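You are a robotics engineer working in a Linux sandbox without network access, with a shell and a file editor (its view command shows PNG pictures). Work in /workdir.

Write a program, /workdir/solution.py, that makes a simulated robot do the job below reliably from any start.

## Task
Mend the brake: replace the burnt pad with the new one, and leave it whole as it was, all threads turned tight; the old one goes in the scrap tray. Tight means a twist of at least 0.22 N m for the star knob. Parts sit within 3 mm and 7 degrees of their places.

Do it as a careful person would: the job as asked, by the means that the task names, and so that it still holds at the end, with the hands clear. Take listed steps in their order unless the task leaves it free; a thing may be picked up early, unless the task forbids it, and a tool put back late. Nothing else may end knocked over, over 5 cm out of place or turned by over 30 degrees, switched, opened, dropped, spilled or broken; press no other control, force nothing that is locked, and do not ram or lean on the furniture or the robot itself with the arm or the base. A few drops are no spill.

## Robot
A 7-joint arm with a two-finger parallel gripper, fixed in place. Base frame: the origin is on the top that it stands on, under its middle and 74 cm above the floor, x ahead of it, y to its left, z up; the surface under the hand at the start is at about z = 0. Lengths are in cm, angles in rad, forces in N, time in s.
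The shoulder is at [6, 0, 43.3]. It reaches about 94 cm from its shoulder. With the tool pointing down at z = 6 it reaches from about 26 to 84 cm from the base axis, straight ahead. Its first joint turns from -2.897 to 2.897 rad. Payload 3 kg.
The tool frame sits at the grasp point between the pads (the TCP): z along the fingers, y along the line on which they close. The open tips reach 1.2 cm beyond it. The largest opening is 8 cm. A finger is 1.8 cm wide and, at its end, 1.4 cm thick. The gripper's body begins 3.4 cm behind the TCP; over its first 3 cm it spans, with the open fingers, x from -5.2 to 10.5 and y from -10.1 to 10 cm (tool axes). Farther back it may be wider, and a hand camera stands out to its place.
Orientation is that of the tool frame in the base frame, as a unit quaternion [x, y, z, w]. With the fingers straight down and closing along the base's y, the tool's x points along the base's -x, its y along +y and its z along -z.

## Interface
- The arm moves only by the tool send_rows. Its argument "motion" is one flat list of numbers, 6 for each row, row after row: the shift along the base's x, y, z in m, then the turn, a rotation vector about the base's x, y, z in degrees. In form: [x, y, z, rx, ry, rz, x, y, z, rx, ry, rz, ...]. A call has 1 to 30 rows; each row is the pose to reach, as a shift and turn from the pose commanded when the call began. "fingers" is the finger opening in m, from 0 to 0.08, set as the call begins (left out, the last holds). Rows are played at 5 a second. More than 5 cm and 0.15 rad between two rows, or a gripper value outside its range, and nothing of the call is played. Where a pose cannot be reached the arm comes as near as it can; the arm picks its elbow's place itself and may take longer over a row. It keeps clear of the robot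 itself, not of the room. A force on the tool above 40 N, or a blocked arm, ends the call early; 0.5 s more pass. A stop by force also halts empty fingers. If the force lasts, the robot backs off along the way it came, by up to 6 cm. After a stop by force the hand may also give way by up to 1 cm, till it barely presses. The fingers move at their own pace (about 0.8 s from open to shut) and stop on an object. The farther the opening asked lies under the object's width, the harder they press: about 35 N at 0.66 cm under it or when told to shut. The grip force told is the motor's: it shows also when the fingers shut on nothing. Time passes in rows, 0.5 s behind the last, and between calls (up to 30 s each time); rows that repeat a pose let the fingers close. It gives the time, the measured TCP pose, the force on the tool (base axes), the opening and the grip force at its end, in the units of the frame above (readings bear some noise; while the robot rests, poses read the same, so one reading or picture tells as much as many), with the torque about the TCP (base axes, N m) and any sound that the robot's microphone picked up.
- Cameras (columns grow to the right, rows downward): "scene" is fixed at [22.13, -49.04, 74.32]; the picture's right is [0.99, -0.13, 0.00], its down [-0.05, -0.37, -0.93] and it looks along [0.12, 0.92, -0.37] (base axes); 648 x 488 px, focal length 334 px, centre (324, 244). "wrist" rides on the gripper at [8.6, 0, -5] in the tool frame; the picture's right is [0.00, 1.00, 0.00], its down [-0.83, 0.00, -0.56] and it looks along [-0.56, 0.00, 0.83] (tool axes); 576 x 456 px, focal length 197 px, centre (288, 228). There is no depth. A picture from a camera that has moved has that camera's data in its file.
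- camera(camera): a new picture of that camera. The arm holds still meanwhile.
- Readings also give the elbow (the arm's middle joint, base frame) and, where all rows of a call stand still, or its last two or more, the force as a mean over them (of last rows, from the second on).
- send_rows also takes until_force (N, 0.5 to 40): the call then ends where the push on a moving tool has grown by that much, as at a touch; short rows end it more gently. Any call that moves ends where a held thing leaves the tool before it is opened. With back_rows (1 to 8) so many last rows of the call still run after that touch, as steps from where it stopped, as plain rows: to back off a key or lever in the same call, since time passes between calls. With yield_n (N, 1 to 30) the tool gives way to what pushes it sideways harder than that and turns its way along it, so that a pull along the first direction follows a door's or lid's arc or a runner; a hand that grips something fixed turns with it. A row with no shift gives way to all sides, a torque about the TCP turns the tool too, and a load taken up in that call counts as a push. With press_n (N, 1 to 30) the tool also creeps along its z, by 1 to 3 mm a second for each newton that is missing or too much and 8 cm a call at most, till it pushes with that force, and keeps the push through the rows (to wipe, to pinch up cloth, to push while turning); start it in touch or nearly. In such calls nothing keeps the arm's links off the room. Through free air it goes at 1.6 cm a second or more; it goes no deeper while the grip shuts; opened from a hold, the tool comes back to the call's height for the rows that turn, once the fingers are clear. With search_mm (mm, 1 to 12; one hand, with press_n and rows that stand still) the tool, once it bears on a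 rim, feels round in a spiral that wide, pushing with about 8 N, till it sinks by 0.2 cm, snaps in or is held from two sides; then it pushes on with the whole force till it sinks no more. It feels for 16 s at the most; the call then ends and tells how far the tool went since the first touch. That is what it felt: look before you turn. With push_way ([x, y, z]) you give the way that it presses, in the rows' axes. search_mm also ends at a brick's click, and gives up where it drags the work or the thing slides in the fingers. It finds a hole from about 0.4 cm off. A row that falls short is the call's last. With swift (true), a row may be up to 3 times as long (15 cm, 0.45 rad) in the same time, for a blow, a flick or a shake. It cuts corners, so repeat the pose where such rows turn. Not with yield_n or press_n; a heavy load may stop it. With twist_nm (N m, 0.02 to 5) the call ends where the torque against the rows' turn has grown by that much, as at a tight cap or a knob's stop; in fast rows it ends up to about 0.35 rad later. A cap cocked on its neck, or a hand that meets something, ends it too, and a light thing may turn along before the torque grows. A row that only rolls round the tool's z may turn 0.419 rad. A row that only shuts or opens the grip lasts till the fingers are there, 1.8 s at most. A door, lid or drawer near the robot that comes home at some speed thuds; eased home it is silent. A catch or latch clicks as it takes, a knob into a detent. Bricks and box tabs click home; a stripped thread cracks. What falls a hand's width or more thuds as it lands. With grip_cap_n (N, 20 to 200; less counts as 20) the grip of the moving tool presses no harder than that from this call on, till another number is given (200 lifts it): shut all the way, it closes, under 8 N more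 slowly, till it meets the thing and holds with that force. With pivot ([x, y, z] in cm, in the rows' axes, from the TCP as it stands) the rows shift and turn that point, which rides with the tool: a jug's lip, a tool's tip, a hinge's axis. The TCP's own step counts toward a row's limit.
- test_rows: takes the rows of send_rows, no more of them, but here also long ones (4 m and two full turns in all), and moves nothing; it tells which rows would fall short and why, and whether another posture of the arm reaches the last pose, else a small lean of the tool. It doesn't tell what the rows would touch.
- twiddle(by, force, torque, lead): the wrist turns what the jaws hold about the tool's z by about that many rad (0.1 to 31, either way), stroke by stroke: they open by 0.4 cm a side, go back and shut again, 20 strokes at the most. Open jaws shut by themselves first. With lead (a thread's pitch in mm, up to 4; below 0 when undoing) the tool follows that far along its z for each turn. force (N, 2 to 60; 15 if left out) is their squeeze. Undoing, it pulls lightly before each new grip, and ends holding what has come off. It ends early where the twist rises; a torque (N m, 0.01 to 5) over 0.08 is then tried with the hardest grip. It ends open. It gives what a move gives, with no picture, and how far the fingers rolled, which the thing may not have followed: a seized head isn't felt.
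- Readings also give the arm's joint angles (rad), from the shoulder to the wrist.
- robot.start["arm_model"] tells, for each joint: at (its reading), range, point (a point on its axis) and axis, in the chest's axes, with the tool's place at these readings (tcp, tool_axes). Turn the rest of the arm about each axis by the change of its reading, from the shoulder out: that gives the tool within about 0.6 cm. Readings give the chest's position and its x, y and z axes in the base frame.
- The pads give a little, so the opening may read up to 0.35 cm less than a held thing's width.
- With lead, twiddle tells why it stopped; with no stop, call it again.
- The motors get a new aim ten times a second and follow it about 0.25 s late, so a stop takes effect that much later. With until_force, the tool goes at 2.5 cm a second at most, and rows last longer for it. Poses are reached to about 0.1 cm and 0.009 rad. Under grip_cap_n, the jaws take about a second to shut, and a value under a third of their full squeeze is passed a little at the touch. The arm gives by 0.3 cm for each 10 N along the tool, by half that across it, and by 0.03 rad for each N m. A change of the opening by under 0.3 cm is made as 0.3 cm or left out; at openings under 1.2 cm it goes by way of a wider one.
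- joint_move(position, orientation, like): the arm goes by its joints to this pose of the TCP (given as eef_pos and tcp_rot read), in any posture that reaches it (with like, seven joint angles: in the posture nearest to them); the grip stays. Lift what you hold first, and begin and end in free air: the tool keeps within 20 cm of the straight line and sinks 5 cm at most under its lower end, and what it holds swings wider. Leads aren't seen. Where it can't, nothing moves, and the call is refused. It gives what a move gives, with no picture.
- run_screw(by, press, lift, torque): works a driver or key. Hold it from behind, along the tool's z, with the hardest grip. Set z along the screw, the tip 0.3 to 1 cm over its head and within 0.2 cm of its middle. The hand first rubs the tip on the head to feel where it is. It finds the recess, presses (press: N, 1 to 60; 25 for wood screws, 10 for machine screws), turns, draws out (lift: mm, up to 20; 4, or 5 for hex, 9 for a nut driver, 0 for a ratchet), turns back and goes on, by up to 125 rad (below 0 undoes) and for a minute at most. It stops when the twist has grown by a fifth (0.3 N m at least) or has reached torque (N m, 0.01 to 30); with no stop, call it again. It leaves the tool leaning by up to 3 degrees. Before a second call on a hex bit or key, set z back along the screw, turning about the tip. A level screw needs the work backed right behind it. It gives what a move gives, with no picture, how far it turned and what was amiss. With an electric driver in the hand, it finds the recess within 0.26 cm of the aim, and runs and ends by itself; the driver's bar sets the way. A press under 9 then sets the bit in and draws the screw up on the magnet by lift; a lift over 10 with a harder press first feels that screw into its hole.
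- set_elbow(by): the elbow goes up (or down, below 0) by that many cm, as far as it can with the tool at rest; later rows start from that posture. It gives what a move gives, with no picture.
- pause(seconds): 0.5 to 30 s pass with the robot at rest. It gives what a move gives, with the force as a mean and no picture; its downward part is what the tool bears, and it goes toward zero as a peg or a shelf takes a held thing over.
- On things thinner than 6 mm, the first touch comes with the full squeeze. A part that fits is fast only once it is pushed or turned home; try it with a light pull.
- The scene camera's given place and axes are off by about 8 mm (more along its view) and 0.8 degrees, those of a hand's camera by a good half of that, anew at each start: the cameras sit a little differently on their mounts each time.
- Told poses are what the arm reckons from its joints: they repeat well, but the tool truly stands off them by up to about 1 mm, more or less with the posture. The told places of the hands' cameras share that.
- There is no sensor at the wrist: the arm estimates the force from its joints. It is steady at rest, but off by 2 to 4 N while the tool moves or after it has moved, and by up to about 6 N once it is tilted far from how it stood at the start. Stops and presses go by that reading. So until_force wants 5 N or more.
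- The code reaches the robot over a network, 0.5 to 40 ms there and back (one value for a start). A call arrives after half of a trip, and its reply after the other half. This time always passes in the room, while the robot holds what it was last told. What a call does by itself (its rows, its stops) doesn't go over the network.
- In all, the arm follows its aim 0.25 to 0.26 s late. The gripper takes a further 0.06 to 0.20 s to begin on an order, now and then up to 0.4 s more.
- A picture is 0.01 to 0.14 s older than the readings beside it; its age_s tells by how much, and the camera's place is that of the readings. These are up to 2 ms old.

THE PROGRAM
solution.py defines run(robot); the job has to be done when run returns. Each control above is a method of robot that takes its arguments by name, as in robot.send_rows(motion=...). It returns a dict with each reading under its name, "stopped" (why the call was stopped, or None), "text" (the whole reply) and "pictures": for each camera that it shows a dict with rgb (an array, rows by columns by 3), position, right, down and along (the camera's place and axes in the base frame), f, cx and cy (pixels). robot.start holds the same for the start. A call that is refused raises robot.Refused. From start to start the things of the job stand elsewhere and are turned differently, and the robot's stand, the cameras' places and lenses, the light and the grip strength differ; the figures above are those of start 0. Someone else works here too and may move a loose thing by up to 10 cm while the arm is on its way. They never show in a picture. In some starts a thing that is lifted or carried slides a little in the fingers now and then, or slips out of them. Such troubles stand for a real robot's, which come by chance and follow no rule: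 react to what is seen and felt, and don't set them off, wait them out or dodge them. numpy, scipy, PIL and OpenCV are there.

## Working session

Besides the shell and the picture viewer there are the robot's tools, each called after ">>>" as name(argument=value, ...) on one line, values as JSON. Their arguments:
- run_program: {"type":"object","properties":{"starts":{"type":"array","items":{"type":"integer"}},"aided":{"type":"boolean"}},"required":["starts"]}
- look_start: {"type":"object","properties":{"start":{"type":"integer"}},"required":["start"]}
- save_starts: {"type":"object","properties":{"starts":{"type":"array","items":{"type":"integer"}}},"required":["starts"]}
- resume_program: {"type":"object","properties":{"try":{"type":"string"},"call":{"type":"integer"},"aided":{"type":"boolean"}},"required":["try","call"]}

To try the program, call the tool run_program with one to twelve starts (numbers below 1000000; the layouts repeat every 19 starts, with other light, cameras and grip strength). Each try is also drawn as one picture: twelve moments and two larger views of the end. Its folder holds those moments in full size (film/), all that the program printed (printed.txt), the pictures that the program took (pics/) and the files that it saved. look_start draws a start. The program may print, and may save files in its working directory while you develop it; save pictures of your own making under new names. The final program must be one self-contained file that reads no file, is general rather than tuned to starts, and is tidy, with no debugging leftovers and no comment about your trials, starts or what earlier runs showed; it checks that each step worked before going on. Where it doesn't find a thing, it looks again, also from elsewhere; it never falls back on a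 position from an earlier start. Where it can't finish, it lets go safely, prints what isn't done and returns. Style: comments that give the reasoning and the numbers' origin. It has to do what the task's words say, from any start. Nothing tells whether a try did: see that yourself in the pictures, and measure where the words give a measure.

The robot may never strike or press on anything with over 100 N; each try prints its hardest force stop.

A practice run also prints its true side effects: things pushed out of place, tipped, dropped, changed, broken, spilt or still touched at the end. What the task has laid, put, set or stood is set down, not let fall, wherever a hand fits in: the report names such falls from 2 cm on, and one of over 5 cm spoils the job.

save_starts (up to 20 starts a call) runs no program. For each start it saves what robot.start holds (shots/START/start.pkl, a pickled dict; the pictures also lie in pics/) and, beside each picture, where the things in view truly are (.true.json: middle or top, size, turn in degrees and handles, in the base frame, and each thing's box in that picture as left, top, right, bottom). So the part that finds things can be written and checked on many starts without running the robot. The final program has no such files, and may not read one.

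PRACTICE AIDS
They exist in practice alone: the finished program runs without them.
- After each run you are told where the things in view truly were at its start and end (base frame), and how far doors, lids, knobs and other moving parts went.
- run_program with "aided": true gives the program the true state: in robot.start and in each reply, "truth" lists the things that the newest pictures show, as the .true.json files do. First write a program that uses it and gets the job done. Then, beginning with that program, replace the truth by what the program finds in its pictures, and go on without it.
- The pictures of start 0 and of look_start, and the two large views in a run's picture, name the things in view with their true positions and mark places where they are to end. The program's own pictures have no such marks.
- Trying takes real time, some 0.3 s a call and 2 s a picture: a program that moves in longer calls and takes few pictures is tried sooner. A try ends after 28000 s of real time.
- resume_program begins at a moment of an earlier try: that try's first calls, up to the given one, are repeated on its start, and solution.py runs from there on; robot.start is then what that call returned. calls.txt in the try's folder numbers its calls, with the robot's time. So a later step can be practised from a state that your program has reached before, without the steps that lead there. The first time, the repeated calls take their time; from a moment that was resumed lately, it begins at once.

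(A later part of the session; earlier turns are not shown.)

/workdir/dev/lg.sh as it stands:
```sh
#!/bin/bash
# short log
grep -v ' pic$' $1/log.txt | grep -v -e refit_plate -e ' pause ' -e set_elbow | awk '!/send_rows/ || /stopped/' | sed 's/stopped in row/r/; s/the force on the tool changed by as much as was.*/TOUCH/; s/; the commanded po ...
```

>>> run_program(starts=[1,4,5,6,8,9,10,12,13,15,16,17], aided=true)

```text
start 1: the program ran to its end; ended at 939 s after 388 calls; force stops 0; side effects: none; picture: runs/028_start1/film.png
truly, at the start (base frame, cm): new pad middle [33.8, 62.3, 0.5], turned 151.0 degrees; brake hub middle [20.5, 45.0, 5.6], turned -90.0 degrees; brass thrust ring middle [20.5, 45.0, 7.7], turned -90.0 degrees; yellow spring middle [20.5, 45.0, 9.8], turned -90.0 degrees; star knob middle [20.5, 45.0, 12.6], turned -90.0 degrees; burnt pad middle [20.5, 45.0, 3.4], turned -90.0 degrees; scrap tray top [25.0, 18.0, 0.3], turned 90.0 degrees; scrap tray middle [25.0, 18.0, 1.5], turned -90.0 degrees
truly, at the end (base frame, cm): new pad middle [20.4, 45.1, 3.4], turned 90.0 degrees; brake hub middle [20.5, 45.0, 5.6], turned -92.0 degrees; brass thrust ring middle [20.5, 45.0, 7.7], turned -90.0 degrees; yellow spring middle [20.6, 45.0, 9.8], turned 88.0 degrees; star knob middle [20.5, 45.0, 12.6], turned -152.0 degrees; burnt pad middle [25.7, 18.1, 0.9], turned 148.0 degrees; scrap tray top [25.0, 18.0, 0.3], turned 90.0 degrees; scrap tray middle [25.0, 18.0, 1.5], turned -90.0 degrees; leaflet middle [52.3, 72.5, 13.3], turned -94.0 degrees
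The brake is mended.

start 4: the program ran to its end; ended at 909 s after 354 calls; force stops 0; side effects: none; picture: runs/028_start4/film.png
truly, at the start (base frame, cm): new pad middle [24.0, 73.7, 0.5], turned -172.0 degrees; brake hub middle [20.5, 55.0, 5.6], turned -90.0 degrees; brass thrust ring middle [20.5, 55.0, 7.7], turned -90.0 degrees; yellow spring middle [20.5, 55.0, 9.8], turned -90.0 degrees; star knob middle [20.5, 55.0, 12.6], turned -90.0 degrees; burnt pad middle [20.5, 55.0, 3.4], turned -90.0 degrees; scrap tray top [25.0, 28.0, 0.3], turned 90.0 degrees
truly, at the end (base frame, cm): new pad middle [20.5, 55.0, 3.4], turned 180.0 degrees; brake hub middle [20.5, 55.0, 5.6], turned -90.0 degrees; brass thrust ring middle [20.5, 55.0, 7.7], turned -90.0 degrees; yellow spring middle [20.6, 55.1, 9.8], turned -91.0 degrees; star knob middle [20.5, 55.0, 12.6], turned -147.0 degrees; burnt pad middle [25.0, 28.1, 0.9], turned 150.0 degrees; scrap tray top [25.0, 28.0, 0.3], turned 90.0 degrees; scrap tray middle [25.0, 28.0, 1.5], turned -90.0 degrees; leaflet middle [50.5, 83.8, 13.3], turned -79.0 degrees
The brake is mended.

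start 5: the program ran to its end; ended at 877 s after 335 calls; force stops 0; side effects: none; picture: runs/028_start5/film.png
truly, at the start (base frame, cm): new pad middle [22.9, 65.1, 0.5], turned 147.0 degrees; brake hub middle [20.5, 50.0, 5.6], turned -90.0 degrees; brass thrust ring middle [20.5, 50.0, 7.7], turned -90.0 degrees; yellow spring middle [20.5, 50.0, 9.8], turned -90.0 degrees; star knob middle [20.5, 50.0, 12.6], turned -90.0 degrees; burnt pad middle [20.5, 50.0, 3.4], turned -90.0 degrees; scrap tray top [25.0, 23.0, 0.3], turned 90.0 degrees; scrap tray middle [25.0, 23.0, 1.5], turned -90.0 degrees
truly, at the end (base frame, cm): star knob middle [20.5, 50.0, 12.6], turned 90.0 degrees; burnt pad middle [25.0, 23.1, 0.9], turned 115.0 degrees; scrap tray top [25.0, 23.0, 0.3], turned 90.0 degrees; leaflet middle [54.1, 68.6, 13.3], turned -75.0 degrees; scrap tray middle [25.0, 23.0, 1.5], turned -90.0 degrees
The brake is mended.

start 6: the program ran to its end; ended at 983 s after 384 calls; force stops 2, the hardest at 40 N; side effects: none; picture: runs/028_start6/film.png
truly, at the start (base frame, cm): new pad middle [27.1, -46.0, 0.5], turned -83.0 degrees; brake hub middle [31.5, -39.2, 5.6], turned 135.0 degrees; brass thrust ring middle [31.5, -39.2, 7.7], turned 135.0 degrees; yellow spring middle [31.5, -39.2, 9.8], turned 135.0 degrees; star knob middle [31.5, -39.2, 12.6], turned 135.0 degrees; burnt pad middle [31.5, -39.2, 3.4], turned 135.0 degrees; scrap tray top [9.2, -23.3, 0.3], turned -45.0 degrees; scrap tray middle [9.2, -23.3, 1.5], turned 135.0 degrees; leaflet middle [17.4, -75.0, 13.3], turned 137.0 degrees
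truly, at the end (base frame, cm): new pad middle [31.5, -39.2, 3.4], turned 137.0 degrees; brake hub middle [31.5, -39.3, 5.6], turned 108.0 degrees; brass thrust ring middle [31.5, -39.2, 7.7], turned 95.0 degrees; yellow spring middle [31.5, -39.3, 9.8], turned 133.0 degrees; star knob middle [31.5, -39.2, 12.6], turned 169.0 degrees; burnt pad middle [8.9, -23.8, 0.9], turned -13.0 degrees; scrap tray top [9.2, -23.3, 0.3], turned -45.0 degrees; scrap tray middle [9.2, -23.3, 1.5], turned 135.0 degrees; leaflet middle [17.4, -75.0, 13.3], turned 137.0 degrees
The brake is mended.

start 8: the program ran to its end; ended at 943 s after 341 calls; force stops 0; side effects: none; picture: runs/028_start8/film.png
truly, at the start (base frame, cm): new pad middle [15.6, 68.4, 0.5], turned -23.0 degrees; brake hub middle [20.5, 55.0, 5.6], turned -90.0 degrees; brass thrust ring middle [20.5, 55.0, 7.7], turned -90.0 degrees; yellow spring middle [20.5, 55.0, 9.8], turned -90.0 degrees; star knob middle [20.5, 55.0, 12.6], turned -90.0 degrees; burnt pad middle [20.5, 55.0, 3.4], turned -90.0 degrees; scrap tray top [25.0, 28.0, 0.3], turned 90.0 degrees
truly, at the end (base frame, cm): brake hub middle [20.5, 55.0, 5.6], turned -91.0 degrees; yellow spring middle [20.6, 55.1, 9.8], turned 74.0 degrees; star knob middle [20.5, 55.0, 12.6], turned -88.0 degrees; burnt pad middle [24.9, 28.0, 0.9], turned 95.0 degrees; scrap tray top [25.0, 28.0, 0.3], turned 90.0 degrees; leaflet middle [44.6, 78.2, 13.3], turned -91.0 degrees; scrap tray middle [25.0, 28.0, 1.5], turned -90.0 degrees
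The brake is mended.

start 9: the program ran to its end; ended at 900 s after 324 calls; force stops 0; side effects: none; picture: runs/028_start9/film.png
truly, at the start (base frame, cm): new pad middle [4.0, 70.1, 0.5], turned -57.0 degrees; brake hub middle [20.5, 55.0, 5.6], turned -90.0 degrees; brass thrust ring middle [20.5, 55.0, 7.7], turned -90.0 degrees; yellow spring middle [20.5, 55.0, 9.8], turned -90.0 degrees; star knob middle [20.5, 55.0, 12.6], turned -90.0 degrees; burnt pad middle [20.5, 55.0, 3.4], turned -90.0 degrees; scrap tray top [25.0, 28.0, 0.3], turned 90.0 degrees
truly, at the end (base frame, cm): new pad middle [20.5, 55.0, 3.4], turned 1.0 degrees; brake hub middle [20.4, 55.0, 5.6], turned -91.0 degrees; brass thrust ring middle [20.5, 55.0, 7.7], turned -89.0 degrees; yellow spring middle [20.4, 54.9, 9.8], turned -90.0 degrees; star knob middle [20.5, 55.0, 12.6], turned -150.0 degrees; burnt pad middle [25.0, 28.1, 0.9], turned -116.0 degrees; scrap tray top [25.0, 28.0, 0.3], turned 90.0 degrees; leaflet middle [54.8, 69.7, 13.3], turned -88.0 degrees; scrap tray middle [25.0, 28.0, 1.5], turned -90.0 degrees
The brake is mended.

start 10: the program ran to its end; ended at 873 s after 328 calls; force stops 0; side effects: none; picture: runs/028_start10/film.png
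truly, at the start (base frame, cm): new pad middle [18.5, 71.7, 0.5], turned 33.0 degrees; brake hub middle [20.5, 50.0, 5.6], turned -90.0 degrees; brass thrust ring middle [20.5, 50.0, 7.7], turned -90.0 degrees; yellow spring middle [20.5, 50.0, 9.8], turned -90.0 degrees; star knob middle [20.5, 50.0, 12.6], turned -90.0 degrees; burnt pad middle [20.5, 50.0, 3.4], turned -90.0 degrees; scrap tray top [25.0, 23.0, 0.3], turned 90.0 degrees; scrap tray middle [25.0, 23.0, 1.5], turned -90.0 degrees
truly, at the end (base frame, cm): new pad middle [20.5, 50.0, 3.4], turned 89.0 degrees; brake hub middle [20.5, 50.0, 5.6], turned 45.0 degrees; brass thrust ring middle [20.5, 50.0, 7.7], turned -105.0 degrees; yellow spring middle [20.5, 50.1, 9.8], turned -73.0 degrees; star knob middle [20.5, 50.0, 12.6], turned 91.0 degrees; burnt pad middle [24.8, 23.1, 0.9], turned 85.0 degrees; scrap tray top [25.0, 23.0, 0.3], turned 90.0 degrees; leaflet middle [51.4, 65.9, 13.3], turned -81.0 degrees; scrap tray middle [25.0, 23.0, 1.5], turned -90.0 degrees
The brake is mended.

start 12: the program ran to its end; ended at 1407 s after 394 calls; force stops 0; side effects: none; picture: runs/028_start12/film.png
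truly, at the start (base frame, cm): new pad middle [29.9, 48.6, 0.5], turned 122.0 degrees; brake hub middle [10.5, 50.0, 5.6], turned -90.0 degrees; brass thrust ring middle [10.5, 50.0, 7.7], turned -90.0 degrees; yellow spring middle [10.5, 50.0, 9.8], turned -90.0 degrees; star knob middle [10.5, 50.0, 12.6], turned -90.0 degrees; burnt pad middle [10.5, 50.0, 3.4], turned -90.0 degrees; scrap tray top [15.0, 23.0, 0.3], turned 90.0 degrees
truly, at the end (base frame, cm): brake hub middle [10.5, 50.0, 5.6], turned -90.0 degrees; yellow spring middle [10.4, 50.0, 9.8], turned -90.0 degrees; star knob middle [10.5, 50.0, 12.6], turned 132.0 degrees; burnt pad middle [14.9, 26.0, 0.9], turned -150.0 degrees; scrap tray top [14.9, 23.1, 0.3], turned 90.0 degrees; scrap tray middle [14.9, 23.1, 1.5], turned -90.0 degrees
The brake is mended.

start 13: the program ran to its end; ended at 864 s after 315 calls; force stops 0; side effects: none; picture: runs/028_start13/film.png
truly, at the start (base frame, cm): new pad middle [54.1, -9.8, 0.5], turned -31.0 degrees; brake hub middle [55.0, -20.5, 5.6], turned -180.0 degrees; brass thrust ring middle [55.0, -20.5, 7.7], turned -180.0 degrees; yellow spring middle [55.0, -20.5, 9.8], turned -180.0 degrees; star knob middle [55.0, -20.5, 12.6], turned -180.0 degrees; burnt pad middle [55.0, -20.5, 3.4], turned -180.0 degrees; scrap tray top [28.0, -25.0, 0.3], turned 0.0 degrees; scrap tray middle [28.0, -25.0, 1.5], turned 180.0 degrees
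truly, at the end (base frame, cm): new pad middle [55.0, -20.5, 3.4], turned -1.0 degrees; brake hub middle [55.0, -20.5, 5.6], turned -179.0 degrees; brass thrust ring middle [55.0, -20.5, 7.7], turned 180.0 degrees; yellow spring middle [55.1, -20.6, 9.8], turned -179.0 degrees; star knob middle [55.0, -20.5, 12.6], turned -6.0 degrees; burnt pad middle [28.1, -24.8, 0.9], turned -18.0 degrees; scrap tray top [28.0, -25.0, 0.3], turned 0.0 degrees; leaflet middle [80.7, -50.5, 13.3], turned 163.0 degrees; scrap tray middle [28.0, -25.0, 1.5], turned 180.0 degrees
The brake is mended.

start 15: the program ran to its end; ended at 924 s after 379 calls; force stops 0; side effects: none; picture: runs/028_start15/film.png
truly, at the start (base frame, cm): new pad middle [23.5, 52.3, 0.5], turned -3.0 degrees; brake hub middle [10.5, 55.0, 5.6], turned -90.0 degrees; brass thrust ring middle [10.5, 55.0, 7.7], turned -90.0 degrees; yellow spring middle [10.5, 55.0, 9.8], turned -90.0 degrees; star knob middle [10.5, 55.0, 12.6], turned -90.0 degrees; scrap tray top [15.0, 28.0, 0.3], turned 90.0 degrees
truly, at the end (base frame, cm): new pad middle [10.5, 55.0, 3.4], turned -1.0 degrees; brake hub middle [10.5, 55.0, 5.6], turned -90.0 degrees; yellow spring middle [10.6, 55.0, 9.8], turned 60.0 degrees; star knob middle [10.5, 55.0, 12.6], turned -140.0 degrees; burnt pad middle [15.0, 28.0, 0.9], turned -180.0 degrees; scrap tray top [15.0, 28.0, 0.3], turned 90.0 degrees; scrap tray middle [15.0, 28.0, 1.5], turned -90.0 degrees; leaflet middle [40.1, 83.3, 13.3], turned -79.0 degrees
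The brake is mended.

start 16: the program ran to its end; ended at 940 s after 342 calls; force stops 0; side effects: none; picture: runs/028_start16/film.png
truly, at the start (base frame, cm): new pad middle [19.2, 68.4, 0.5], turned -7.0 degrees; brake hub middle [15.5, 55.0, 5.6], turned -90.0 degrees; brass thrust ring middle [15.5, 55.0, 7.7], turned -90.0 degrees; yellow spring middle [15.5, 55.0, 9.8], turned -90.0 degrees; star knob middle [15.5, 55.0, 12.6], turned -90.0 degrees; burnt pad middle [15.5, 55.0, 3.4], turned -90.0 degrees; scrap tray top [20.0, 28.0, 0.3], turned 90.0 degrees; scrap tray middle [20.0, 28.0, 1.5], turned -90.0 degrees
truly, at the end (base frame, cm): new pad middle [15.5, 55.0, 3.4], turned -1.0 degrees; brake hub middle [15.5, 55.0, 5.6], turned -90.0 degrees; yellow spring middle [15.5, 54.9, 9.8], turned -91.0 degrees; star knob middle [15.5, 55.0, 12.6], turned -179.0 degrees; burnt pad middle [21.0, 28.0, 0.9], turned 139.0 degrees; scrap tray top [20.0, 28.0, 0.3], turned 90.0 degrees; scrap tray middle [20.0, 28.0, 1.5], turned -90.0 degrees
The brake is mended.

start 17: the program ran to its end; ended at 1208 s after 574 calls; force stops 0; side effects: none; picture: runs/028_start17/film.png
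truly, at the start (base frame, cm): new pad middle [68.9, 33.1, 0.5], turned -164.0 degrees; brake hub middle [39.2, 24.4, 5.6], turned -135.0 degrees; brass thrust ring middle [39.2, 24.4, 7.7], turned -135.0 degrees; yellow spring middle [39.2, 24.4, 9.8], turned -135.0 degrees; star knob middle [39.2, 24.4, 12.6], turned -135.0 degrees; burnt pad middle [39.2, 24.4, 3.4], turned -135.0 degrees; scrap tray top [23.3, 2.1, 0.3], turned 45.0 degrees
truly, at the end (base frame, cm): new pad middle [39.2, 24.5, 3.4], turned 135.0 degrees; brake hub middle [39.2, 24.4, 5.6], turned -135.0 degrees; brass thrust ring middle [39.3, 24.4, 7.7], turned -169.0 degrees; yellow spring middle [39.3, 24.4, 9.8], turned -134.0 degrees; star knob middle [39.2, 24.4, 12.6], turned -9.0 degrees; burnt pad middle [24.8, 1.6, 0.8], turned 117.0 degrees; scrap tray top [23.3, 2.1, 0.3], turned 45.0 degrees; scrap tray middle [23.3, 2.1, 1.5], turned -135.0 degrees
The brake is mended.
```

```bash
cd /workdir; for s in 1 4 5 6 8 9 10 12 13 15 16 17; do echo == $s; grep -e TROUBLE -e END -e 'passed its limit' -e 'sank' -e 'held from' runs/028_start$s/log.txt | cut -c1-170; done
```

```text
== 1
   #254 send_rows t582 [20.3, 45.27, 8.91] F [-0.8, 0.9, 1.6] w 3.1 22.7  stopped in row 2: it sank and bears again, or is held from two sides;  
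TROUBLE stopped in row 13: the held thing left the tool; the commanded pose is now the measured one (last support 0.59)
TROUBLE stopped in row 18: the held thing left the tool; the commanded pose is now the measured one (last support 0.61)
   #349 send_rows t708 [20.28, 45.36, 10.21] F [-0.2, 2.9, 1.1] w 2.35 23.1  stopped in row 2: it sank and bears again, or is held from two sides;  
END cpu 27
== 4
TROUBLE stopped in row 15: the held thing left the tool; the commanded pose is now the measured one (last support 0.95)
   #235 send_rows t568 [20.25, 55.24, 6.49] F [0.4, 1.1, -3.8] w 3.77 29.3  stopped in row 2: it sank and bears again, or is held from two sides;  
TROUBLE stopped in row 5: the held thing left the tool; the commanded pose is now the measured one (last support 0.93)
   #288 send_rows t638 [20.25, 55.3, 8.82] F [0.3, -0.9, -0.1] w 3.1 29.3  stopped in row 2: it sank and bears again, or is held from two sides;  
   #340 send_rows t718 [20.49, 54.99, 14.29] F [-0.7, -1.1, 1.0] w 4.73 29.3  stopped in row 2: it sank and bears again, or is held from two sides;  
END cpu 20
== 5
   #267 send_rows t602 [20.21, 50.34, 8.9] F [2.4, -1.2, 2.6] w 3.07 38.0  stopped in row 2: it sank and bears again, or is held from two sides;  
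   #320 send_rows t682 [20.45, 50.0, 14.3] F [1.3, -3.1, 1.2] w 4.7 37.5  stopped in row 2: it sank and bears again, or is held from two sides;  
END cpu 21
== 6
TROUBLE the hub landed on something (last support 0.81)
TROUBLE the arm fell short of its goal (last support 0.88)
   #332 send_rows t739 [31.31, -39.14, 15.05] F [-0.8, 0.3, 2.6] w 4.71 30.5  stopped in row 3: the force on the tool passed its limit at 40 N (the  
TROUBLE stopped in row 3: the force on the tool passed its limit at 40 N (the readings are from after the stop); the commanded pose is now the measured one (last support 
   #335 send_rows t740 [31.22, -39.12, 15.35] F [-0.1, 0.3, 2.3] w 4.71 31.6  stopped in row 3: the force on the tool passed its limit at 40 N (the  
TROUBLE stopped in row 3: the force on the tool passed its limit at 40 N (the readings are from after the stop); the commanded pose is now the measured one (last support 
   #371 send_rows t796 [31.32, -39.23, 14.29] F [-0.3, 0.2, 2.2] w 4.71 30.5  stopped in row 2: it sank and bears again, or is held from two sides;  
END cpu 24
== 8
   #224 send_rows t565 [20.18, 55.3, 6.54] F [3.6, -3.1, -3.7] w 3.76 34.9  stopped in row 2: it sank and bears again, or is held from two sides;  
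   #252 send_rows t624 [20.28, 55.3, 9.04] F [4.6, -4.1, -0.5] w 3.08 33.8  stopped in row 2: it sank and bears again, or is held from two sides;  
TROUBLE the spring is not where it was (last support 0.47)
END cpu 23
== 9
END cpu 21
== 10
   #232 send_rows t557 [20.25, 50.2, 6.47] F [1.8, -0.8, -2.5] w 3.76 29.6  stopped in row 2: it sank and bears again, or is held from two sides;  
END cpu 21
== 12
   #234 send_rows t586 [10.2, 50.24, 6.48] F [1.8, 3.3, -4.1] w 3.75 31.1  stopped in row 2: it sank and bears again, or is held from two sides;  
TROUBLE the knob does not come tight (last support 0.95)
END cpu 28
== 13
   #250 send_rows t593 [55.49, -20.21, 8.88] F [-0.7, -1.2, 2.4] w 3.04 37.8  stopped in row 2: it sank and bears again, or is held from two sides;  
END cpu 20
== 15
TROUBLE the spring is not where it was (last support 0.47)
TROUBLE the spring is not where it was (last support 0.47)
END cpu 22
== 16
TROUBLE the star knob does not show clearly in the hand (last support 0.42)
END cpu 20
== 17
TROUBLE stopped in row 12: the held thing left the tool; the commanded pose is now the measured one (last support 0.71)
TROUBLE stopped in row 13: the held thing left the tool; the commanded pose is now the measured one (last support 0.95)
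TROUBLE stopped in row 6: the held thing left the tool; the commanded pose is now the measured one (last support 0.95)
TROUBLE there is no clear way (last support 0.47)
TROUBLE there is no clear way (last support 0.52)
TROUBLE there is no clear way (last support 0.59)
   #317 send_rows t681 [39.29, 24.77, 4.59] F [1.4, -1.7, 2.9] w 5.68 30.0  stopped in row 2: it sank and bears again, or is held from two sides;  
   #345 send_rows t729 [39.21, 24.75, 6.58] F [2.2, 2.4, -0.9] w 3.77 30.1  stopped in row 2: it sank and bears again, or is held from two sides;  
TROUBLE stopped in row 6: the held thing left the tool; the commanded pose is now the measured one (last support 0.91)
TROUBLE stopped in row 7: the held thing left the tool; the commanded pose is now the measured one (last support 0.34)
TROUBLE the star knob is not where it was (last support 0.23)
   #559 send_rows t1018 [39.22, 24.46, 14.3] F [-0.2, 1.0, 3.5] w 4.73 30.1  stopped in row 2: it sank and bears again, or is held from two sides;  
END cpu 50
```

```bash
cd /workdir; dev/lg.sh runs/028_start6 190 | grep -B9 -A7 TROUBLE; echo; dev/lg.sh runs/028_start12 220 | grep -B24 -A28 TROUBLE
```

```text
   confirm thrust ring [ 39.96 -50.02   0.45] y135.1 t0.0 s0.98 TRUE [39.9, -50.2, 0.5] y136.0 t0
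slide_off hub
   choose [ 31.84 -39.01   6.47] tw60 yaw3 p48 cost 0.00 (best 0.00) via z16
   lower -0.04
park
   choose [ -3.12 -40.05   2.56] tw106 yaw3 p48 cost 2.23 (best 2.23) via z18
   refit_hold hub [ -3.47 -39.94   7.65] y135.4 t0.2 in-tool [-1.66  0.19  1.99] lp 47.7 s0.81 TRUE [-3.6, -40.1, 7.7] y136.0 t0
   #120 send_rows t392 [-3.13, -40.08, 3.21] F [0.7, 0.5, -2.5] w 3.75 32.3  r 15: TOUCH
   lower 0.64
TROUBLE the hub landed on something (last support 0.81)
recover
park
   choose [ 14.79 -39.95   2.57] tw51 yaw-27 p48 cost 2.93 (best 2.93) via z16
   refit_hold hub [ 14.55 -39.53   6.74] y105.4 t0.3 in-tool [-2.21  0.22  2.67] lp 47.5 s0.75 TRUE [14.4, -39.7, 6.6] y108.0 t0
   #129 send_rows t408 [14.76, -39.96, 3.63] F [0.7, -0.4, -2.1] w 3.75 32.1  r 7: TOUCH
   lower 0.19
   confirm hub [ 14.49 -39.62   1.7 ] y105.3 t0.0 s0.88 TRUE [14.3, -39.8, 1.7] y108.0 t0
--
   confirm star knob [ 42.86 -30.52   1.25] y-12.0 t0.0 s0.95 TRUE [42.9, -30.7, 1.3] y109.0 t0
   lower -0.03
   confirm star knob [ 42.94 -30.54   1.25] y-13.4 t0.0 s0.87 TRUE [42.9, -30.7, 1.3] y109.0 t0
thread
   choose [ 31.57 -39.1   14.27] tw45 yaw-12 p0 cost 0.04 (best 0.04) via z16
   refit_hold star knob [ 42.41 -41.24  15.42] y-12.0 t1.7 in-tool [-0.03  0.18  1.97] lp -1.5 s0.85 TRUE [42.4, -41.4, 15.4] y109.0 t0
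   has_slid False s0.88 TRUE [31.4, -39.2, 15.2] y109.0 t0
   #328 send_rows t717 [31.42, -39.18, 14.68] F [-0.2, -0.3, 2.0] w 4.71 31.2  r 4: TOUCH
   lower 0.39
TROUBLE the arm fell short of its goal (last support 0.88)
recover
   #332 send_rows t739 [31.31, -39.14, 15.05] F [-0.8, 0.3, 2.6] w 4.71 30.5  r 3: the force on the tool passed its limit at 40 N (the  
TROUBLE r 3: the force on the tool passed its limit at 40 N (the readings are from after the stop)
park
   choose [ 44.06 -33.38   1.96] tw26 yaw-16 p-2 cost 1.06 (best 1.06) via z17
   #335 send_rows t740 [31.22, -39.12, 15.35] F [-0.1, 0.3, 2.3] w 4.71 31.6  r 3: the force on the tool passed its limit at 40 N (the  
TROUBLE r 3: the force on the tool passed its limit at 40 N (the readings are from after the stop)
recover
park
   choose [ 40.5  -28.62   1.96] tw28 yaw-12 p-2 cost 1.10 (best 1.10) via z17
   refit_hold star knob [ 40.57 -28.4    7.23] y-12.3 t0.7 in-tool [-0.03  0.18  1.97] lp -1.5 s0.26 TRUE [40.9, -28.7, 5.7] y108.0 t2
   #346 send_rows t758 [40.56, -28.66, 3.46] F [0.5, 0.6, 1.5] w 4.65 29.8  r 4: TOUCH
   lower 1.50
   confirm star knob [ 41.02 -28.58   1.25] y-12.1 t0.0 s1.00 TRUE [41.0, -28.8, 1.3] y108.0 t0

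   has_slid False s0.20 TRUE [10.6, 50.0, 15.6] y-90.0 t1
   #289 send_rows t670 [10.08, 50.25, 10.3] F [3.4, 1.6, 1.5] w 2.35 30.9  r 15: TOUCH
   lower -0.08
pick star knob
   choose [-3.58 48.94  2.  ] tw29 yaw130 p0 cost 0.09 (best 0.09) via z16
   confirm star knob [-3.59 48.91  1.25] y130.7 t0.0 s0.97 TRUE [-3.4, 49.0, 1.3] y-110.0 t0
   lower -0.00
   confirm star knob [-3.62 48.96  1.25] y129.5 t0.0 s0.43 TRUE [-3.4, 49.0, 1.3] y-110.0 t0
thread
   choose [10.25 50.03 14.31] tw45 yaw130 p0 cost 0.00 (best 0.00) via z16
   refit_hold star knob [ 3.   58.36 15.41] y130.5 t1.5 in-tool [0.05 0.04 2.06] lp -1.3 s0.90 TRUE [3.2, 58.4, 15.5] y-110.0 t1
   has_slid False s0.95 TRUE [10.5, 49.9, 15.3] y-110.0 t0
   #313 send_rows t702 [10.39, 50.06, 14.34] F [1.4, 0.3, 0.6] w 4.72 30.8  r 8: TOUCH
   lower -0.04
tighten
   #314 twiddle t769 [10.43, 49.99, 13.82] F [0.9, 0.4, 1.5] w 7.13 0.1 18.675  [ 1.57  0.45 -0.07  2.36  0.12  0.34  2.09]
   #315 twiddle t835 [10.42, 50.03, 13.33] F [0.7, -0.5, 0.1] w 7.13 0.1 15.708  [ 1.6   0.47 -0.1   2.36  0.14  0.32  2.09]
   #316 twiddle t871 [10.41, 50.03, 13.25] F [-0.2, -0.7, 0.5] w 7.13 0.2 3.63 the twist at the wrist rose to the torque asked for [ 0.84  0.56  0.55  2.32 -0.7   0.41 -0.69]
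   #317 twiddle t927 [7.46, 52.52, 13.19] F [0.7, 1.6, 0.0] w 0.0 3.1 4.555 the grip shut on nothing [ 1.95  0.55 -0.35  2.26  0.53  0.4   1.57]
   #318 twiddle t929 [7.46, 52.52, 13.19] F [0.7, 1.6, 0.0] w 0.0 3.6 0.0 the jaws are shut, and hold nothing [ 1.95  0.55 -0.35  2.26  0.53  0.4   1.57]
   #319 twiddle t931 [7.46, 52.52, 13.19] F [0.6, 1.5, -0.1] w 0.0 3.7 0.0 the jaws are shut, and hold nothing [ 1.95  0.55 -0.35  2.26  0.53  0.4   1.57]
   #320 twiddle t933 [7.46, 52.52, 13.19] F [0.7, 1.5, -0.2] w 0.0 3.3 0.0 the jaws are shut, and hold nothing [ 1.95  0.55 -0.35  2.26  0.53  0.4   1.57]
   #321 twiddle t935 [7.46, 52.52, 13.19] F [0.7, 1.5, -0.2] w 0.0 3.1 0.0 the jaws are shut, and hold nothing [ 1.95  0.55 -0.35  2.26  0.53  0.4   1.57]
   #322 twiddle t937 [7.46, 52.52, 13.19] F [0.6, 1.5, -0.2] w 0.0 3.8 0.0 the jaws are shut, and hold nothing [ 1.95  0.55 -0.35  2.26  0.53  0.4   1.57]
TROUBLE the knob does not come tight (last support 0.95)
recover
unscrew
   choose [ 4.71 56.49 19.41] tw39 yaw130 p0 cost 0.00 (best 0.00) via z19
   choose [10.24 49.91 17.41] tw45 yaw130 p0 cost 0.00 (best 0.00) via z19
   #340 twiddle t1035 [10.44, 49.98, 13.72] F [0.8, -0.2, -0.4] w 7.1 0.0 -15.376  [ 0.44  0.8   0.94  2.26 -1.12  0.69 -3.25]
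   #341 twiddle t1099 [10.46, 49.95, 13.96] F [0.1, 0.1, -0.2] w 7.13 0.0 -12.566  [ 0.42  0.81  0.96  2.27 -1.17  0.71 -3.23]
   #342 twiddle t1160 [10.49, 49.99, 14.76] F [-1.0, 0.4, -0.6] w 4.7 23.5 -12.566 it has come off its thread and is still held [ 0.4   0.8   0.99  2.27 -1.16  0.72 -3.25]
park
   choose [-3.49 51.94  2.04] tw29 yaw130 p-0 cost 1.00 (best 1.00) via z17
   refit_hold star knob [-3.72 52.    7.15] y127.4 t0.4 in-tool [-0.14  0.04  2.06] lp -0.2 s0.95 TRUE [-3.5, 52.0, 7.3] y128.0 t1
   #356 send_rows t1186 [-3.41, 51.95, 1.98] F [0.0, 0.0, -0.2] w 4.7 30.8  r 9: TOUCH
   lower -0.09
   confirm star knob [-3.59 51.94  1.25] y128.1 t0.0 s0.96 TRUE [-3.4, 52.0, 1.3] y128.0 t0
pick star knob
   choose [-3.59 51.94  2.  ] tw28 yaw128 p0 cost 0.10 (best 0.10) via z7
   confirm star knob [-3.57 51.94  1.25] y128.4 t0.0 s0.96 TRUE [-3.4, 52.0, 1.3] y128.0 t0
   lower 0.04
   confirm star knob [-3.61 51.94  1.25] y126.6 t0.0 s0.62 TRUE [-3.4, 52.0, 1.3] y128.0 t0
thread
   choose [10.26 49.96 14.34] tw75 yaw160 p0 cost 0.36 (best 0.36) via z16
   refit_hold star knob [-0.22 53.57 15.42] y160.3 t1.1 in-tool [0.03 0.06 2.07] lp -1.0 s0.92 TRUE [0.0, 53.7, 15.5] y160.0 t0
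   has_slid False s0.92 TRUE [10.5, 49.9, 15.2] y160.0 t0
   #379 send_rows t1214 [10.34, 50.02, 14.35] F [0.1, 1.1, 0.3] w 4.7 30.6  r 9: TOUCH
   lower -0.04
tighten
   #380 twiddle t1282 [10.43, 50.0, 13.85] F [-0.1, 1.2, 0.2] w 7.13 0.0 19.199  [ 1.64  0.45 -0.13  2.36  0.18  0.34  2.06]
   #381 twiddle t1348 [10.49, 50.0, 13.39] F [0.2, 0.5, -0.5] w 7.13 0.0 15.708  [ 1.61  0.46 -0.11  2.35  0.15  0.33  2.09]
   #382 twiddle t1384 [10.44, 50.01, 13.23] F [-0.5, -0.6, 0.7] w 7.13 0.0 3.299 the twist at the wrist rose to the torque asked for [ 0.99  0.52  0.42  2.33 -0.57  0.38 -0.16]
```

```bash
cd /workdir; grep -n -A22 '#328 ' runs/028_start6/log.txt | cut -c1-220; sed -n 326,337p runs/028_start6/calls.txt; grep -A12 '#36[89] ' runs/028_start6/log.txt | cut -c1-200 | head -30
```

```text
292:   #328 send_rows t717 [31.42, -39.18, 14.68] F [-0.2, -0.3, 2.0] w 4.71 31.2  stopped in row 4: the force on the tool changed by as much as was aske 
293-   lower 0.39
294-   #329 send_rows t734 [31.42, -39.18, 14.66] F [-2.3, 0.5, 10.7] w 4.71 31.7   
295-TROUBLE the arm fell short of its goal (last support 0.88)
296-recover
297-   #331 pause t738 [31.41, -39.17, 14.67] F [6.0, -12.0, -23.1] w 4.71 31.2   
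298-   #332 send_rows t739 [31.31, -39.14, 15.05] F [-0.8, 0.3, 2.6] w 4.71 30.5  stopped in row 3: the force on the tool passed its limit at 40 N (the  
299-TROUBLE stopped in row 3: the force on the tool passed its limit at 40 N (the readings are from after the stop); the commanded pose is now the measured one (last support 0.88)
300-park
301-   choose [ 44.06 -33.38   1.96] tw26 yaw-16 p-2 cost 1.06 (best 1.06) via z17
302-   #335 send_rows t740 [31.22, -39.12, 15.35] F [-0.1, 0.3, 2.3] w 4.71 31.6  stopped in row 3: the force on the tool passed its limit at 40 N (the  
303-TROUBLE stopped in row 3: the force on the tool passed its limit at 40 N (the readings are from after the stop); the commanded pose is now the measured one (last support 0.88)
304-recover
305-   #336 pause t743 [31.22, -39.12, 15.35] F [-0.5, 0.9, 3.3] w 4.71 31.0   
306-park
307-   choose [ 40.5  -28.62   1.96] tw28 yaw-12 p-2 cost 1.10 (best 1.10) via z17
308-   #344 pic
309-   refit_hold star knob [ 40.57 -28.4    7.23] y-12.3 t0.7 in-tool [-0.03  0.18  1.97] lp -1.5 s0.26 TRUE [40.9, -28.7, 5.7] y108.0 t2
310-   #345 send_rows t756 [40.57, -28.62, 3.49] F [0.9, 0.7, 2.6] w 4.65 29.6   
311-   #346 send_rows t758 [40.56, -28.66, 3.46] F [0.5, 0.6, 1.5] w 4.65 29.8  stopped in row 4: the force on the tool changed by as much as was aske 
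312-   lower 1.50
313-   #347 send_rows t759 [40.56, -28.66, 3.46] F [0.6, 0.4, 1.6] w 6.15 0.1   
314-   #349 pic
326 714.2 s send_rows
327 715.7 s send_rows
328 717.1 s send_rows
329 734.2 s send_rows
330 735.6 s send_rows
331 737.6 s pause
332 738.7 s send_rows
333 739.4 s test_rows
334 739.5 s test_rows
335 740.5 s send_rows
336 742.6 s pause
337 743.7 s send_rows
```

```bash
cd /workdir; dev/lg.sh runs/028_start17 170 | sed -n '/TROUBLE/,$p' | awk 'NR<=400' | grep -v -e '^   lower' | cut -c1-150 | sed -n 1,175p
```

```text
TROUBLE r 12: the held thing left the tool
recover
retrieve star knob
search star knob
   choose [38.28 43.46 31.07] tw71 yaw124 p34 cost 0.00 (best 0.00) via z31
inspect star knob
   choose [47.13 39.25 11.07] tw80 yaw124 p34 cost 0.00 (best 0.00) via z31
   choose [41.43 35.38 11.11] tw79 yaw124 p34 cost 0.00 (best 0.00) via z11
   inspect [49.42 35.64  1.25] y-173.3 t180.0 TRUE [49.5, 35.6, 1.3] y126.0 t180
slide_off spring
   choose [39.26 24.79 10.27] tw50 yaw86 p48 cost 0.00 (best 0.00) via z16
park
   choose [38.91 41.78  2.04] tw35 yaw86 p48 cost 0.91 (best 0.91) via z18
   refit_hold spring [38.91 41.49  7.49] y45.1 t0.4 in-tool [-1.35  0.16  1.68] lp 48.0 s0.65 TRUE [39.0, 41.4, 7.6] y-135.0 t0
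   #95 send_rows t342 [38.88, 41.77, 2.06] F [1.3, -1.2, 3.4] w 2.35 30.6  r 8: TOUCH
   confirm spring [38.79 41.49  1.6 ] y45.0 t0.0 s0.59 TRUE [38.9, 41.4, 1.6] y-135.0 t0
slide_off thrust ring
   choose [39.21 24.78  8.89] tw50 yaw86 p48 cost 0.00 (best 0.00) via z16
   #109 send_rows t364 [39.24, 24.73, 15.42] F [2.1, 0.3, 1.7] w 0.0 23.9  r 13: the held thing left the tool
TROUBLE r 13: the held thing left the tool
recover
retrieve thrust ring
slide_off thrust ring
   choose [39.17 24.78  8.89] tw50 yaw86 p48 cost 0.00 (best 0.00) via z16
park
   choose [56.19 24.79  1.54] tw60 yaw87 p48 cost 1.35 (best 1.35) via z18
   refit_hold thrust ring [56.1  24.52  6.14] y45.3 t2.0 in-tool [-1.13  0.15  1.44] lp 50.0 s0.94 TRUE [56.2, 24.4, 6.4] y-165.0 t0
   #130 send_rows t398 [56.21, 24.8, 1.54] F [2.2, 0.4, 1.4] w 3.09 30.0  r 11: TOUCH
   confirm thrust ring [56.18 24.52  0.45] y45.2 t0.0 s0.97 TRUE [56.2, 24.4, 0.5] y-165.0 t0
slide_off hub
   choose [39.19 24.78  6.47] tw50 yaw86 p48 cost 0.00 (best 0.00) via z16
park
   choose [45.9   9.17  2.62] tw73 yaw86 p48 cost 1.29 (best 1.29) via z18
   refit_hold hub [45.82  8.92  7.53] y45.5 t0.5 in-tool [-1.81  0.14  2.1 ] lp 47.8 s0.81 TRUE [45.9, 8.8, 7.7] y-135.0 t0
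   #151 send_rows t436 [45.86, 9.16, 2.64] F [0.3, 0.8, -0.4] w 3.77 30.1  r 8: TOUCH
   confirm hub [45.82  8.83  1.7 ] y45.1 t0.0 s0.90 TRUE [45.9, 8.7, 1.7] y-135.0 t0
slide_off burnt pad
   choose [39.19 24.76  4.59] tw50 yaw86 p48 cost 0.00 (best 0.00) via z16
park
   choose [47.32 -6.13  1.61] tw95 yaw86 p48 cost 1.95 (best 1.95) via z18
   #170 send_rows t467 [47.28, -6.12, 17.5] F [1.4, 1.2, 2.6] w 1.87 0.1  r 6: the held thing left the tool
TROUBLE r 6: the held thing left the tool
recover
retrieve burnt pad
search burnt pad
   choose [49.04 -2.51 31.07] tw69 yaw66 p34 cost 0.00 (best 0.00) via z31
inspect burnt pad
   choose [48.04 -1.24 11.07] tw83 yaw81 p34 cost 0.26 (best 0.26) via z31
   choose [41.15 -0.2  11.1 ] tw81 yaw81 p34 cost 0.29 (best 0.29) via z11
   inspect [47.36 -5.54  0.4 ] y-40.8 t0.0 TRUE [47.4, -5.7, 0.5] y-130.0 t0
scrap
pick burnt pad
   choose [47.35 -5.72  1.56] tw94 yaw86 p20 cost 0.00 (best 0.00) via z11
   confirm burnt pad [47.33 -5.45  0.4 ] y-59.3 t0.0 s0.66 TRUE [47.4, -5.7, 0.5] y-130.0 t0
   confirm burnt pad [47.32 -5.49  0.4 ] y-60.2 t0.0 s0.47 TRUE [47.4, -5.7, 0.5] y-130.0 t0
   choose [24.23  2.01  1.91] tw-52 yaw-46 p20 cost 4.85 (best 4.85) via z9
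   #200 test row 28, 29, 30 (row 28: joint 4 at its end (1 is at the shoulder); short by 0.7 cm and 0.035 rad; another posture of the arm reaches the 
   #201 test row 28, 29 (row 28: joint 4 at its end (1 is at the shoulder); short by 0.5 cm and 0.017 rad; another posture of the arm reaches the last
TROUBLE there is no clear way (last support 0.47)
recover
park
   choose [48.14 -9.52  1.61] tw99 yaw86 p20 cost 1.18 (best 1.18) via z16
   refit_hold burnt pad [48.22 -9.31  6.4 ] y-59.2 t0.3 in-tool [-0.7  -0.    1.45] lp 20.0 s0.48 TRUE [48.1, -9.5, 6.5] y-130.0 t0
   #209 send_rows t518 [48.15, -9.59, 1.59] F [-1.6, -0.7, 3.3] w 5.68 29.7  r 16: TOUCH
   confirm burnt pad [48.12 -9.43  0.4 ] y-52.2 t0.0 s0.68 TRUE [48.2, -9.6, 0.5] y-130.0 t0
scrap
pick burnt pad
   choose [48.11 -9.61  1.56] tw99 yaw86 p20 cost 0.00 (best 0.00) via z7
   confirm burnt pad [48.07 -9.45  0.4 ] y-47.6 t0.0 s0.74 TRUE [48.2, -9.6, 0.5] y-130.0 t0
   confirm burnt pad [48.11 -9.48  0.4 ] y-53.0 t0.0 s0.52 TRUE [48.2, -9.6, 0.5] y-130.0 t0
   choose [24.21  2.03  1.89] tw-52 yaw-46 p20 cost 5.60 (best 5.60) via z9
   #227 test row 28, 29, 30 (row 28: joint 4 at its end (1 is at the shoulder); short by 0.8 cm and 0.035 rad; another posture of the arm reaches the 
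   #228 test row 28, 29 (row 28: joint 4 at its end (1 is at the shoulder); short by 0.6 cm and 0.017 rad; another posture of the arm reaches the last
TROUBLE there is no clear way (last support 0.52)
recover
park
   choose [44.35 -7.29  1.59] tw97 yaw86 p20 cost 1.51 (best 1.51) via z16
   refit_hold burnt pad [44.35 -7.07  6.47] y-48.8 t0.5 in-tool [-0.72  0.15  1.39] lp 19.7 s0.51 TRUE [44.4, -7.3, 6.5] y-130.0 t0
   #236 send_rows t555 [44.23, -7.26, 1.56] F [0.8, 1.2, 1.6] w 5.68 29.2  r 7: TOUCH
   confirm burnt pad [44.18 -7.06  0.4 ] y-50.4 t0.0 s0.65 TRUE [44.2, -7.2, 0.5] y-130.0 t0
scrap
pick burnt pad
   choose [44.16 -7.25  1.56] tw97 yaw86 p20 cost 0.14 (best 0.14) via z7
   confirm burnt pad [44.17 -7.1   0.4 ] y-44.9 t0.0 s0.74 TRUE [44.2, -7.2, 0.5] y-130.0 t0
   confirm burnt pad [44.18 -7.08  0.4 ] y-44.0 t0.0 s0.59 TRUE [44.2, -7.2, 0.5] y-130.0 t0
   choose [24.25  1.99  1.93] tw-52 yaw-46 p20 cost 6.26 (best 6.26) via z9
   #254 test row 28, 29, 30 (row 28: joint 4 at its end (1 is at the shoulder); short by 0.7 cm and 0.035 rad; another posture of the arm reaches the 
   #255 test row 28, 29 (row 28: joint 4 at its end (1 is at the shoulder); short by 0.5 cm and 0.017 rad; another posture of the arm reaches the last
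TROUBLE there is no clear way (last support 0.59)
recover
park
   choose [48.08 -9.46  1.63] tw69 yaw56 p20 cost 1.63 (best 1.63) via z16
   refit_hold burnt pad [48.04 -9.28  6.48] y-73.8 t0.3 in-tool [-0.65  0.15  1.46] lp 20.4 s0.68 TRUE [48.1, -9.4, 6.5] y-160.0 t0
   #263 send_rows t592 [48.05, -9.45, 1.6] F [0.9, 0.8, 1.3] w 5.68 29.8  r 9: TOUCH
   confirm burnt pad [48.08 -9.23  0.4 ] y-77.6 t0.0 s0.73 TRUE [48.1, -9.4, 0.5] y-160.0 t0
scrap
pick burnt pad
   choose [47.98 -9.38  1.56] tw69 yaw56 p20 cost 0.22 (best 0.22) via z7
   confirm burnt pad [48.07 -9.24  0.4 ] y-74.9 t0.0 s0.75 TRUE [48.1, -9.4, 0.5] y-160.0 t0
   confirm burnt pad [48.08 -9.23  0.4 ] y-73.1 t0.0 s0.58 TRUE [48.1, -9.4, 0.5] y-160.0 t0
   choose [24.78  1.4   1.77] tw-30 yaw-26 p20 cost 6.27 (best 6.27) via z9
   refit_hold burnt pad [24.77  1.63 13.7 ] y-155.1 t0.2 in-tool [-0.46  0.13  1.34] lp 20.0 s0.84 TRUE [24.7, 1.5, 13.7] y118.0 t0
   #285 send_rows t628 [24.79, 1.59, 1.89] F [-0.7, 0.9, 2.2] w 5.68 29.9  r 5: TOUCH
   confirm burnt pad [24.96  1.63  0.7 ] y-145.8 t0.0 s0.65 TRUE [24.8, 1.6, 0.8] y117.0 t0
pick new pad
   #290 test row 25, 26, 27, 28, 29, 30 (row 25: joint 5, 6 at its end (1 is at the shoulder); short by 0.1 cm and 0.157 rad; another posture of the a
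   #291 test row 26, 27, 28, 29, 30 (row 26: joint 5, 6 at its end (1 is at the shoulder); short by 0.1 cm and 0.14 rad; another posture of the arm re
   choose [68.84 33.41  1.59] tw118 yaw146 p48 cost 0.89 (best 0.78) via z7
   confirm new pad [68.79 33.11  0.45] y-71.1 t0.0 s0.97 TRUE [68.9, 33.1, 0.5] y-164.0 t0
   confirm new pad [68.85 33.09  0.45] y-69.1 t0.0 s0.77 TRUE [68.9, 33.1, 0.5] y-164.0 t0
thread
   choose [39.22 24.76  4.6 ] tw46 yaw83 p48 cost 0.13 (best 0.13) via z16
   refit_hold new pad [40.59 35.43 14.46] y-137.6 t0.3 in-tool [-1.12  0.14  1.41] lp 48.3 s0.95 TRUE [40.6, 35.3, 14.6] y132.0 t0
   has_slid False s0.96 TRUE [39.3, 24.5, 14.6] y135.0 t0
   #316 send_rows t677 [39.43, 24.84, 5.19] F [0.3, 1.3, 2.8] w 5.71 30.0  r 10: TOUCH
   #317 send_rows t681 [39.29, 24.77, 4.59] F [1.4, -1.7, 2.9] w 5.68 30.0  r 2: it sank and bears again, or is held from two sides;  
pick hub
   choose [45.84  9.12  2.57] tw74 yaw86 p48 cost 0.00 (best 0.00) via z16
   confirm hub [45.82  8.84  1.7 ] y45.1 t0.0 s0.87 TRUE [45.9, 8.7, 1.7] y-135.0 t0
   confirm hub [45.81  8.8   1.7 ] y45.1 t0.0 s0.66 TRUE [45.9, 8.7, 1.7] y-135.0 t0
thread
   choose [39.24 24.85  6.56] tw50 yaw86 p48 cost 0.00 (best 0.00) via z17
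   refit_hold hub [39.83 35.6  15.85] y45.1 t0.4 in-tool [-1.84  0.17  2.11] lp 47.9 s0.66 TRUE [39.9, 35.5, 16.0] y-136.0 t0
   has_slid False s0.70 TRUE [39.4, 24.4, 15.7] y-136.0 t1
   #344 send_rows t721 [39.31, 24.76, 7.52] F [-2.2, -0.5, -0.1] w 3.77 30.4  r 6: TOUCH
   #345 send_rows t729 [39.21, 24.75, 6.58] F [2.2, 2.4, -0.9] w 3.77 30.1  r 2: it sank and bears again, or is held from two sides;  
pick thrust ring
   choose [56.2  24.81  1.59] tw60 yaw86 p48 cost 0.01 (best 0.01) via z16
   confirm thrust ring [56.14 24.5   0.45] y45.2 t0.0 s0.99 TRUE [56.2, 24.4, 0.5] y-165.0 t0
   confirm thrust ring [56.15 24.5   0.45] y45.2 t0.0 s0.91 TRUE [56.2, 24.4, 0.5] y-165.0 t0
   #360 send_rows t747 [56.22, 24.77, 6.55] F [1.2, 1.7, 2.0] w 0.0 22.6  r 6: the held thing left the tool
TROUBLE r 6: the held thing left the tool
recover
retrieve thrust ring
search thrust ring
   choose [55.43 28.73 31.07] tw71 yaw101 p34 cost 0.00 (best 0.00) via z31
inspect thrust ring
   choose [55.28 28.69 11.07] tw71 yaw101 p34 cost 0.00 (best 0.00) via z31
   choose [48.38 27.36 11.08] tw68 yaw101 p34 cost 0.00 (best 0.00) via z11
   inspect [56.06 24.46  0.45] y0.0 t0.0 TRUE [56.1, 24.4, 0.5] y-167.0 t0
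pick thrust ring
   choose [56.08 24.75  1.59] tw60 yaw86 p48 cost 0.02 (best 0.02) via z11
   confirm thrust ring [56.05 24.47  0.45] y0.0 t0.0 s0.97 TRUE [56.1, 24.4, 0.5] y-167.0 t0
   confirm thrust ring [56.03 24.48  0.45] y0.0 t0.0 s0.91 TRUE [56.1, 24.4, 0.5] y-167.0 t0
thread
   choose [39.23 24.89  8.94] tw50 yaw86 p48 cost 0.00 (best 0.00) via z16
   refit_hold thrust ring [39.87 35.5  14.46] y-0.0 t1.7 in-tool [-1.07  0.15  1.45] lp 49.9 s0.72 TRUE [39.9, 35.4, 14.3] y-169.0 t0
   has_slid False s0.86 TRUE [39.3, 24.4, 14.3] y-169.0 t1
   #398 send_rows t796 [39.29, 24.87, 9.38] F [-0.1, 0.1, 2.8] w 3.06 29.8  r 12: TOUCH
pick spring
   choose [38.81 41.78  2.07] tw35 yaw86 p48 cost 0.00 (best 0.00) via z16
   confirm spring [38.81 41.47  1.6 ] y45.0 t0.0 s0.58 TRUE [38.9, 41.4, 1.6] y-135.0 t0
   confirm spring [38.81 41.45  1.6 ] y45.0 t0.0 s0.59 TRUE [38.9, 41.4, 1.6] y-135.0 t0
thread
   choose [39.28 24.87 10.26] tw50 yaw86 p48 cost 0.00 (best 0.00) via z16
   refit_hold spring [39.88 35.58 15.61] y45.5 t0.5 in-tool [-1.4   0.17  1.73] lp 48.2 s0.74 TRUE [40.0, 35.5, 15.8] y-134.0 t0
   has_slid False s0.33 TRUE [39.3, 24.4, 15.7] y-134.0 t0
   #424 send_rows t833 [39.37, 24.84, 10.23] F [-2.2, -0.4, 4.9] w 2.35 30.4  r 14: TOUCH
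pick star knob
   choose [49.29 35.63  1.63] tw147 yaw-173 p-28 cost 14.61 (best 14.61) via z16
   confirm star knob [49.47 35.55  1.25] y-172.7 t180.0 s0.67 TRUE [49.5, 35.6, 1.3] y126.0 t180
   confirm star knob [49.51 35.55  1.25] y-172.2 t180.0 s0.34 TRUE [49.5, 35.6, 1.3] y126.0 t180
   #440 send_rows t856 [49.33, 35.53, 6.61] F [2.2, -0.1, -0.7] w 1.9 0.1  r 7: the held thing left the tool
TROUBLE r 7: the held thing left the tool
recover
retrieve star knob
search star knob
   choose [47.72 39.49 31.07] tw71 yaw114 p34 cost 0.00 (best 0.00) via z31
inspect star knob
   choose [48.15 39.3  11.07] tw71 yaw114 p34 cost 0.00 (best 0.00) via z31
   choose [41.79 36.44 11.09] tw69 yaw114 p34 cost 0.00 (best 0.00) via z11
   inspect [49.19 36.34  1.25] y-172.1 t180.0 TRUE [49.3, 36.3, 1.3] y127.0 t180
pick star knob
   choose [49.1  36.45  1.63] tw88 yaw128 p-28 cost 14.48 (best 14.48) via z11
TROUBLE the star knob is not where it was (last support 0.23)
```

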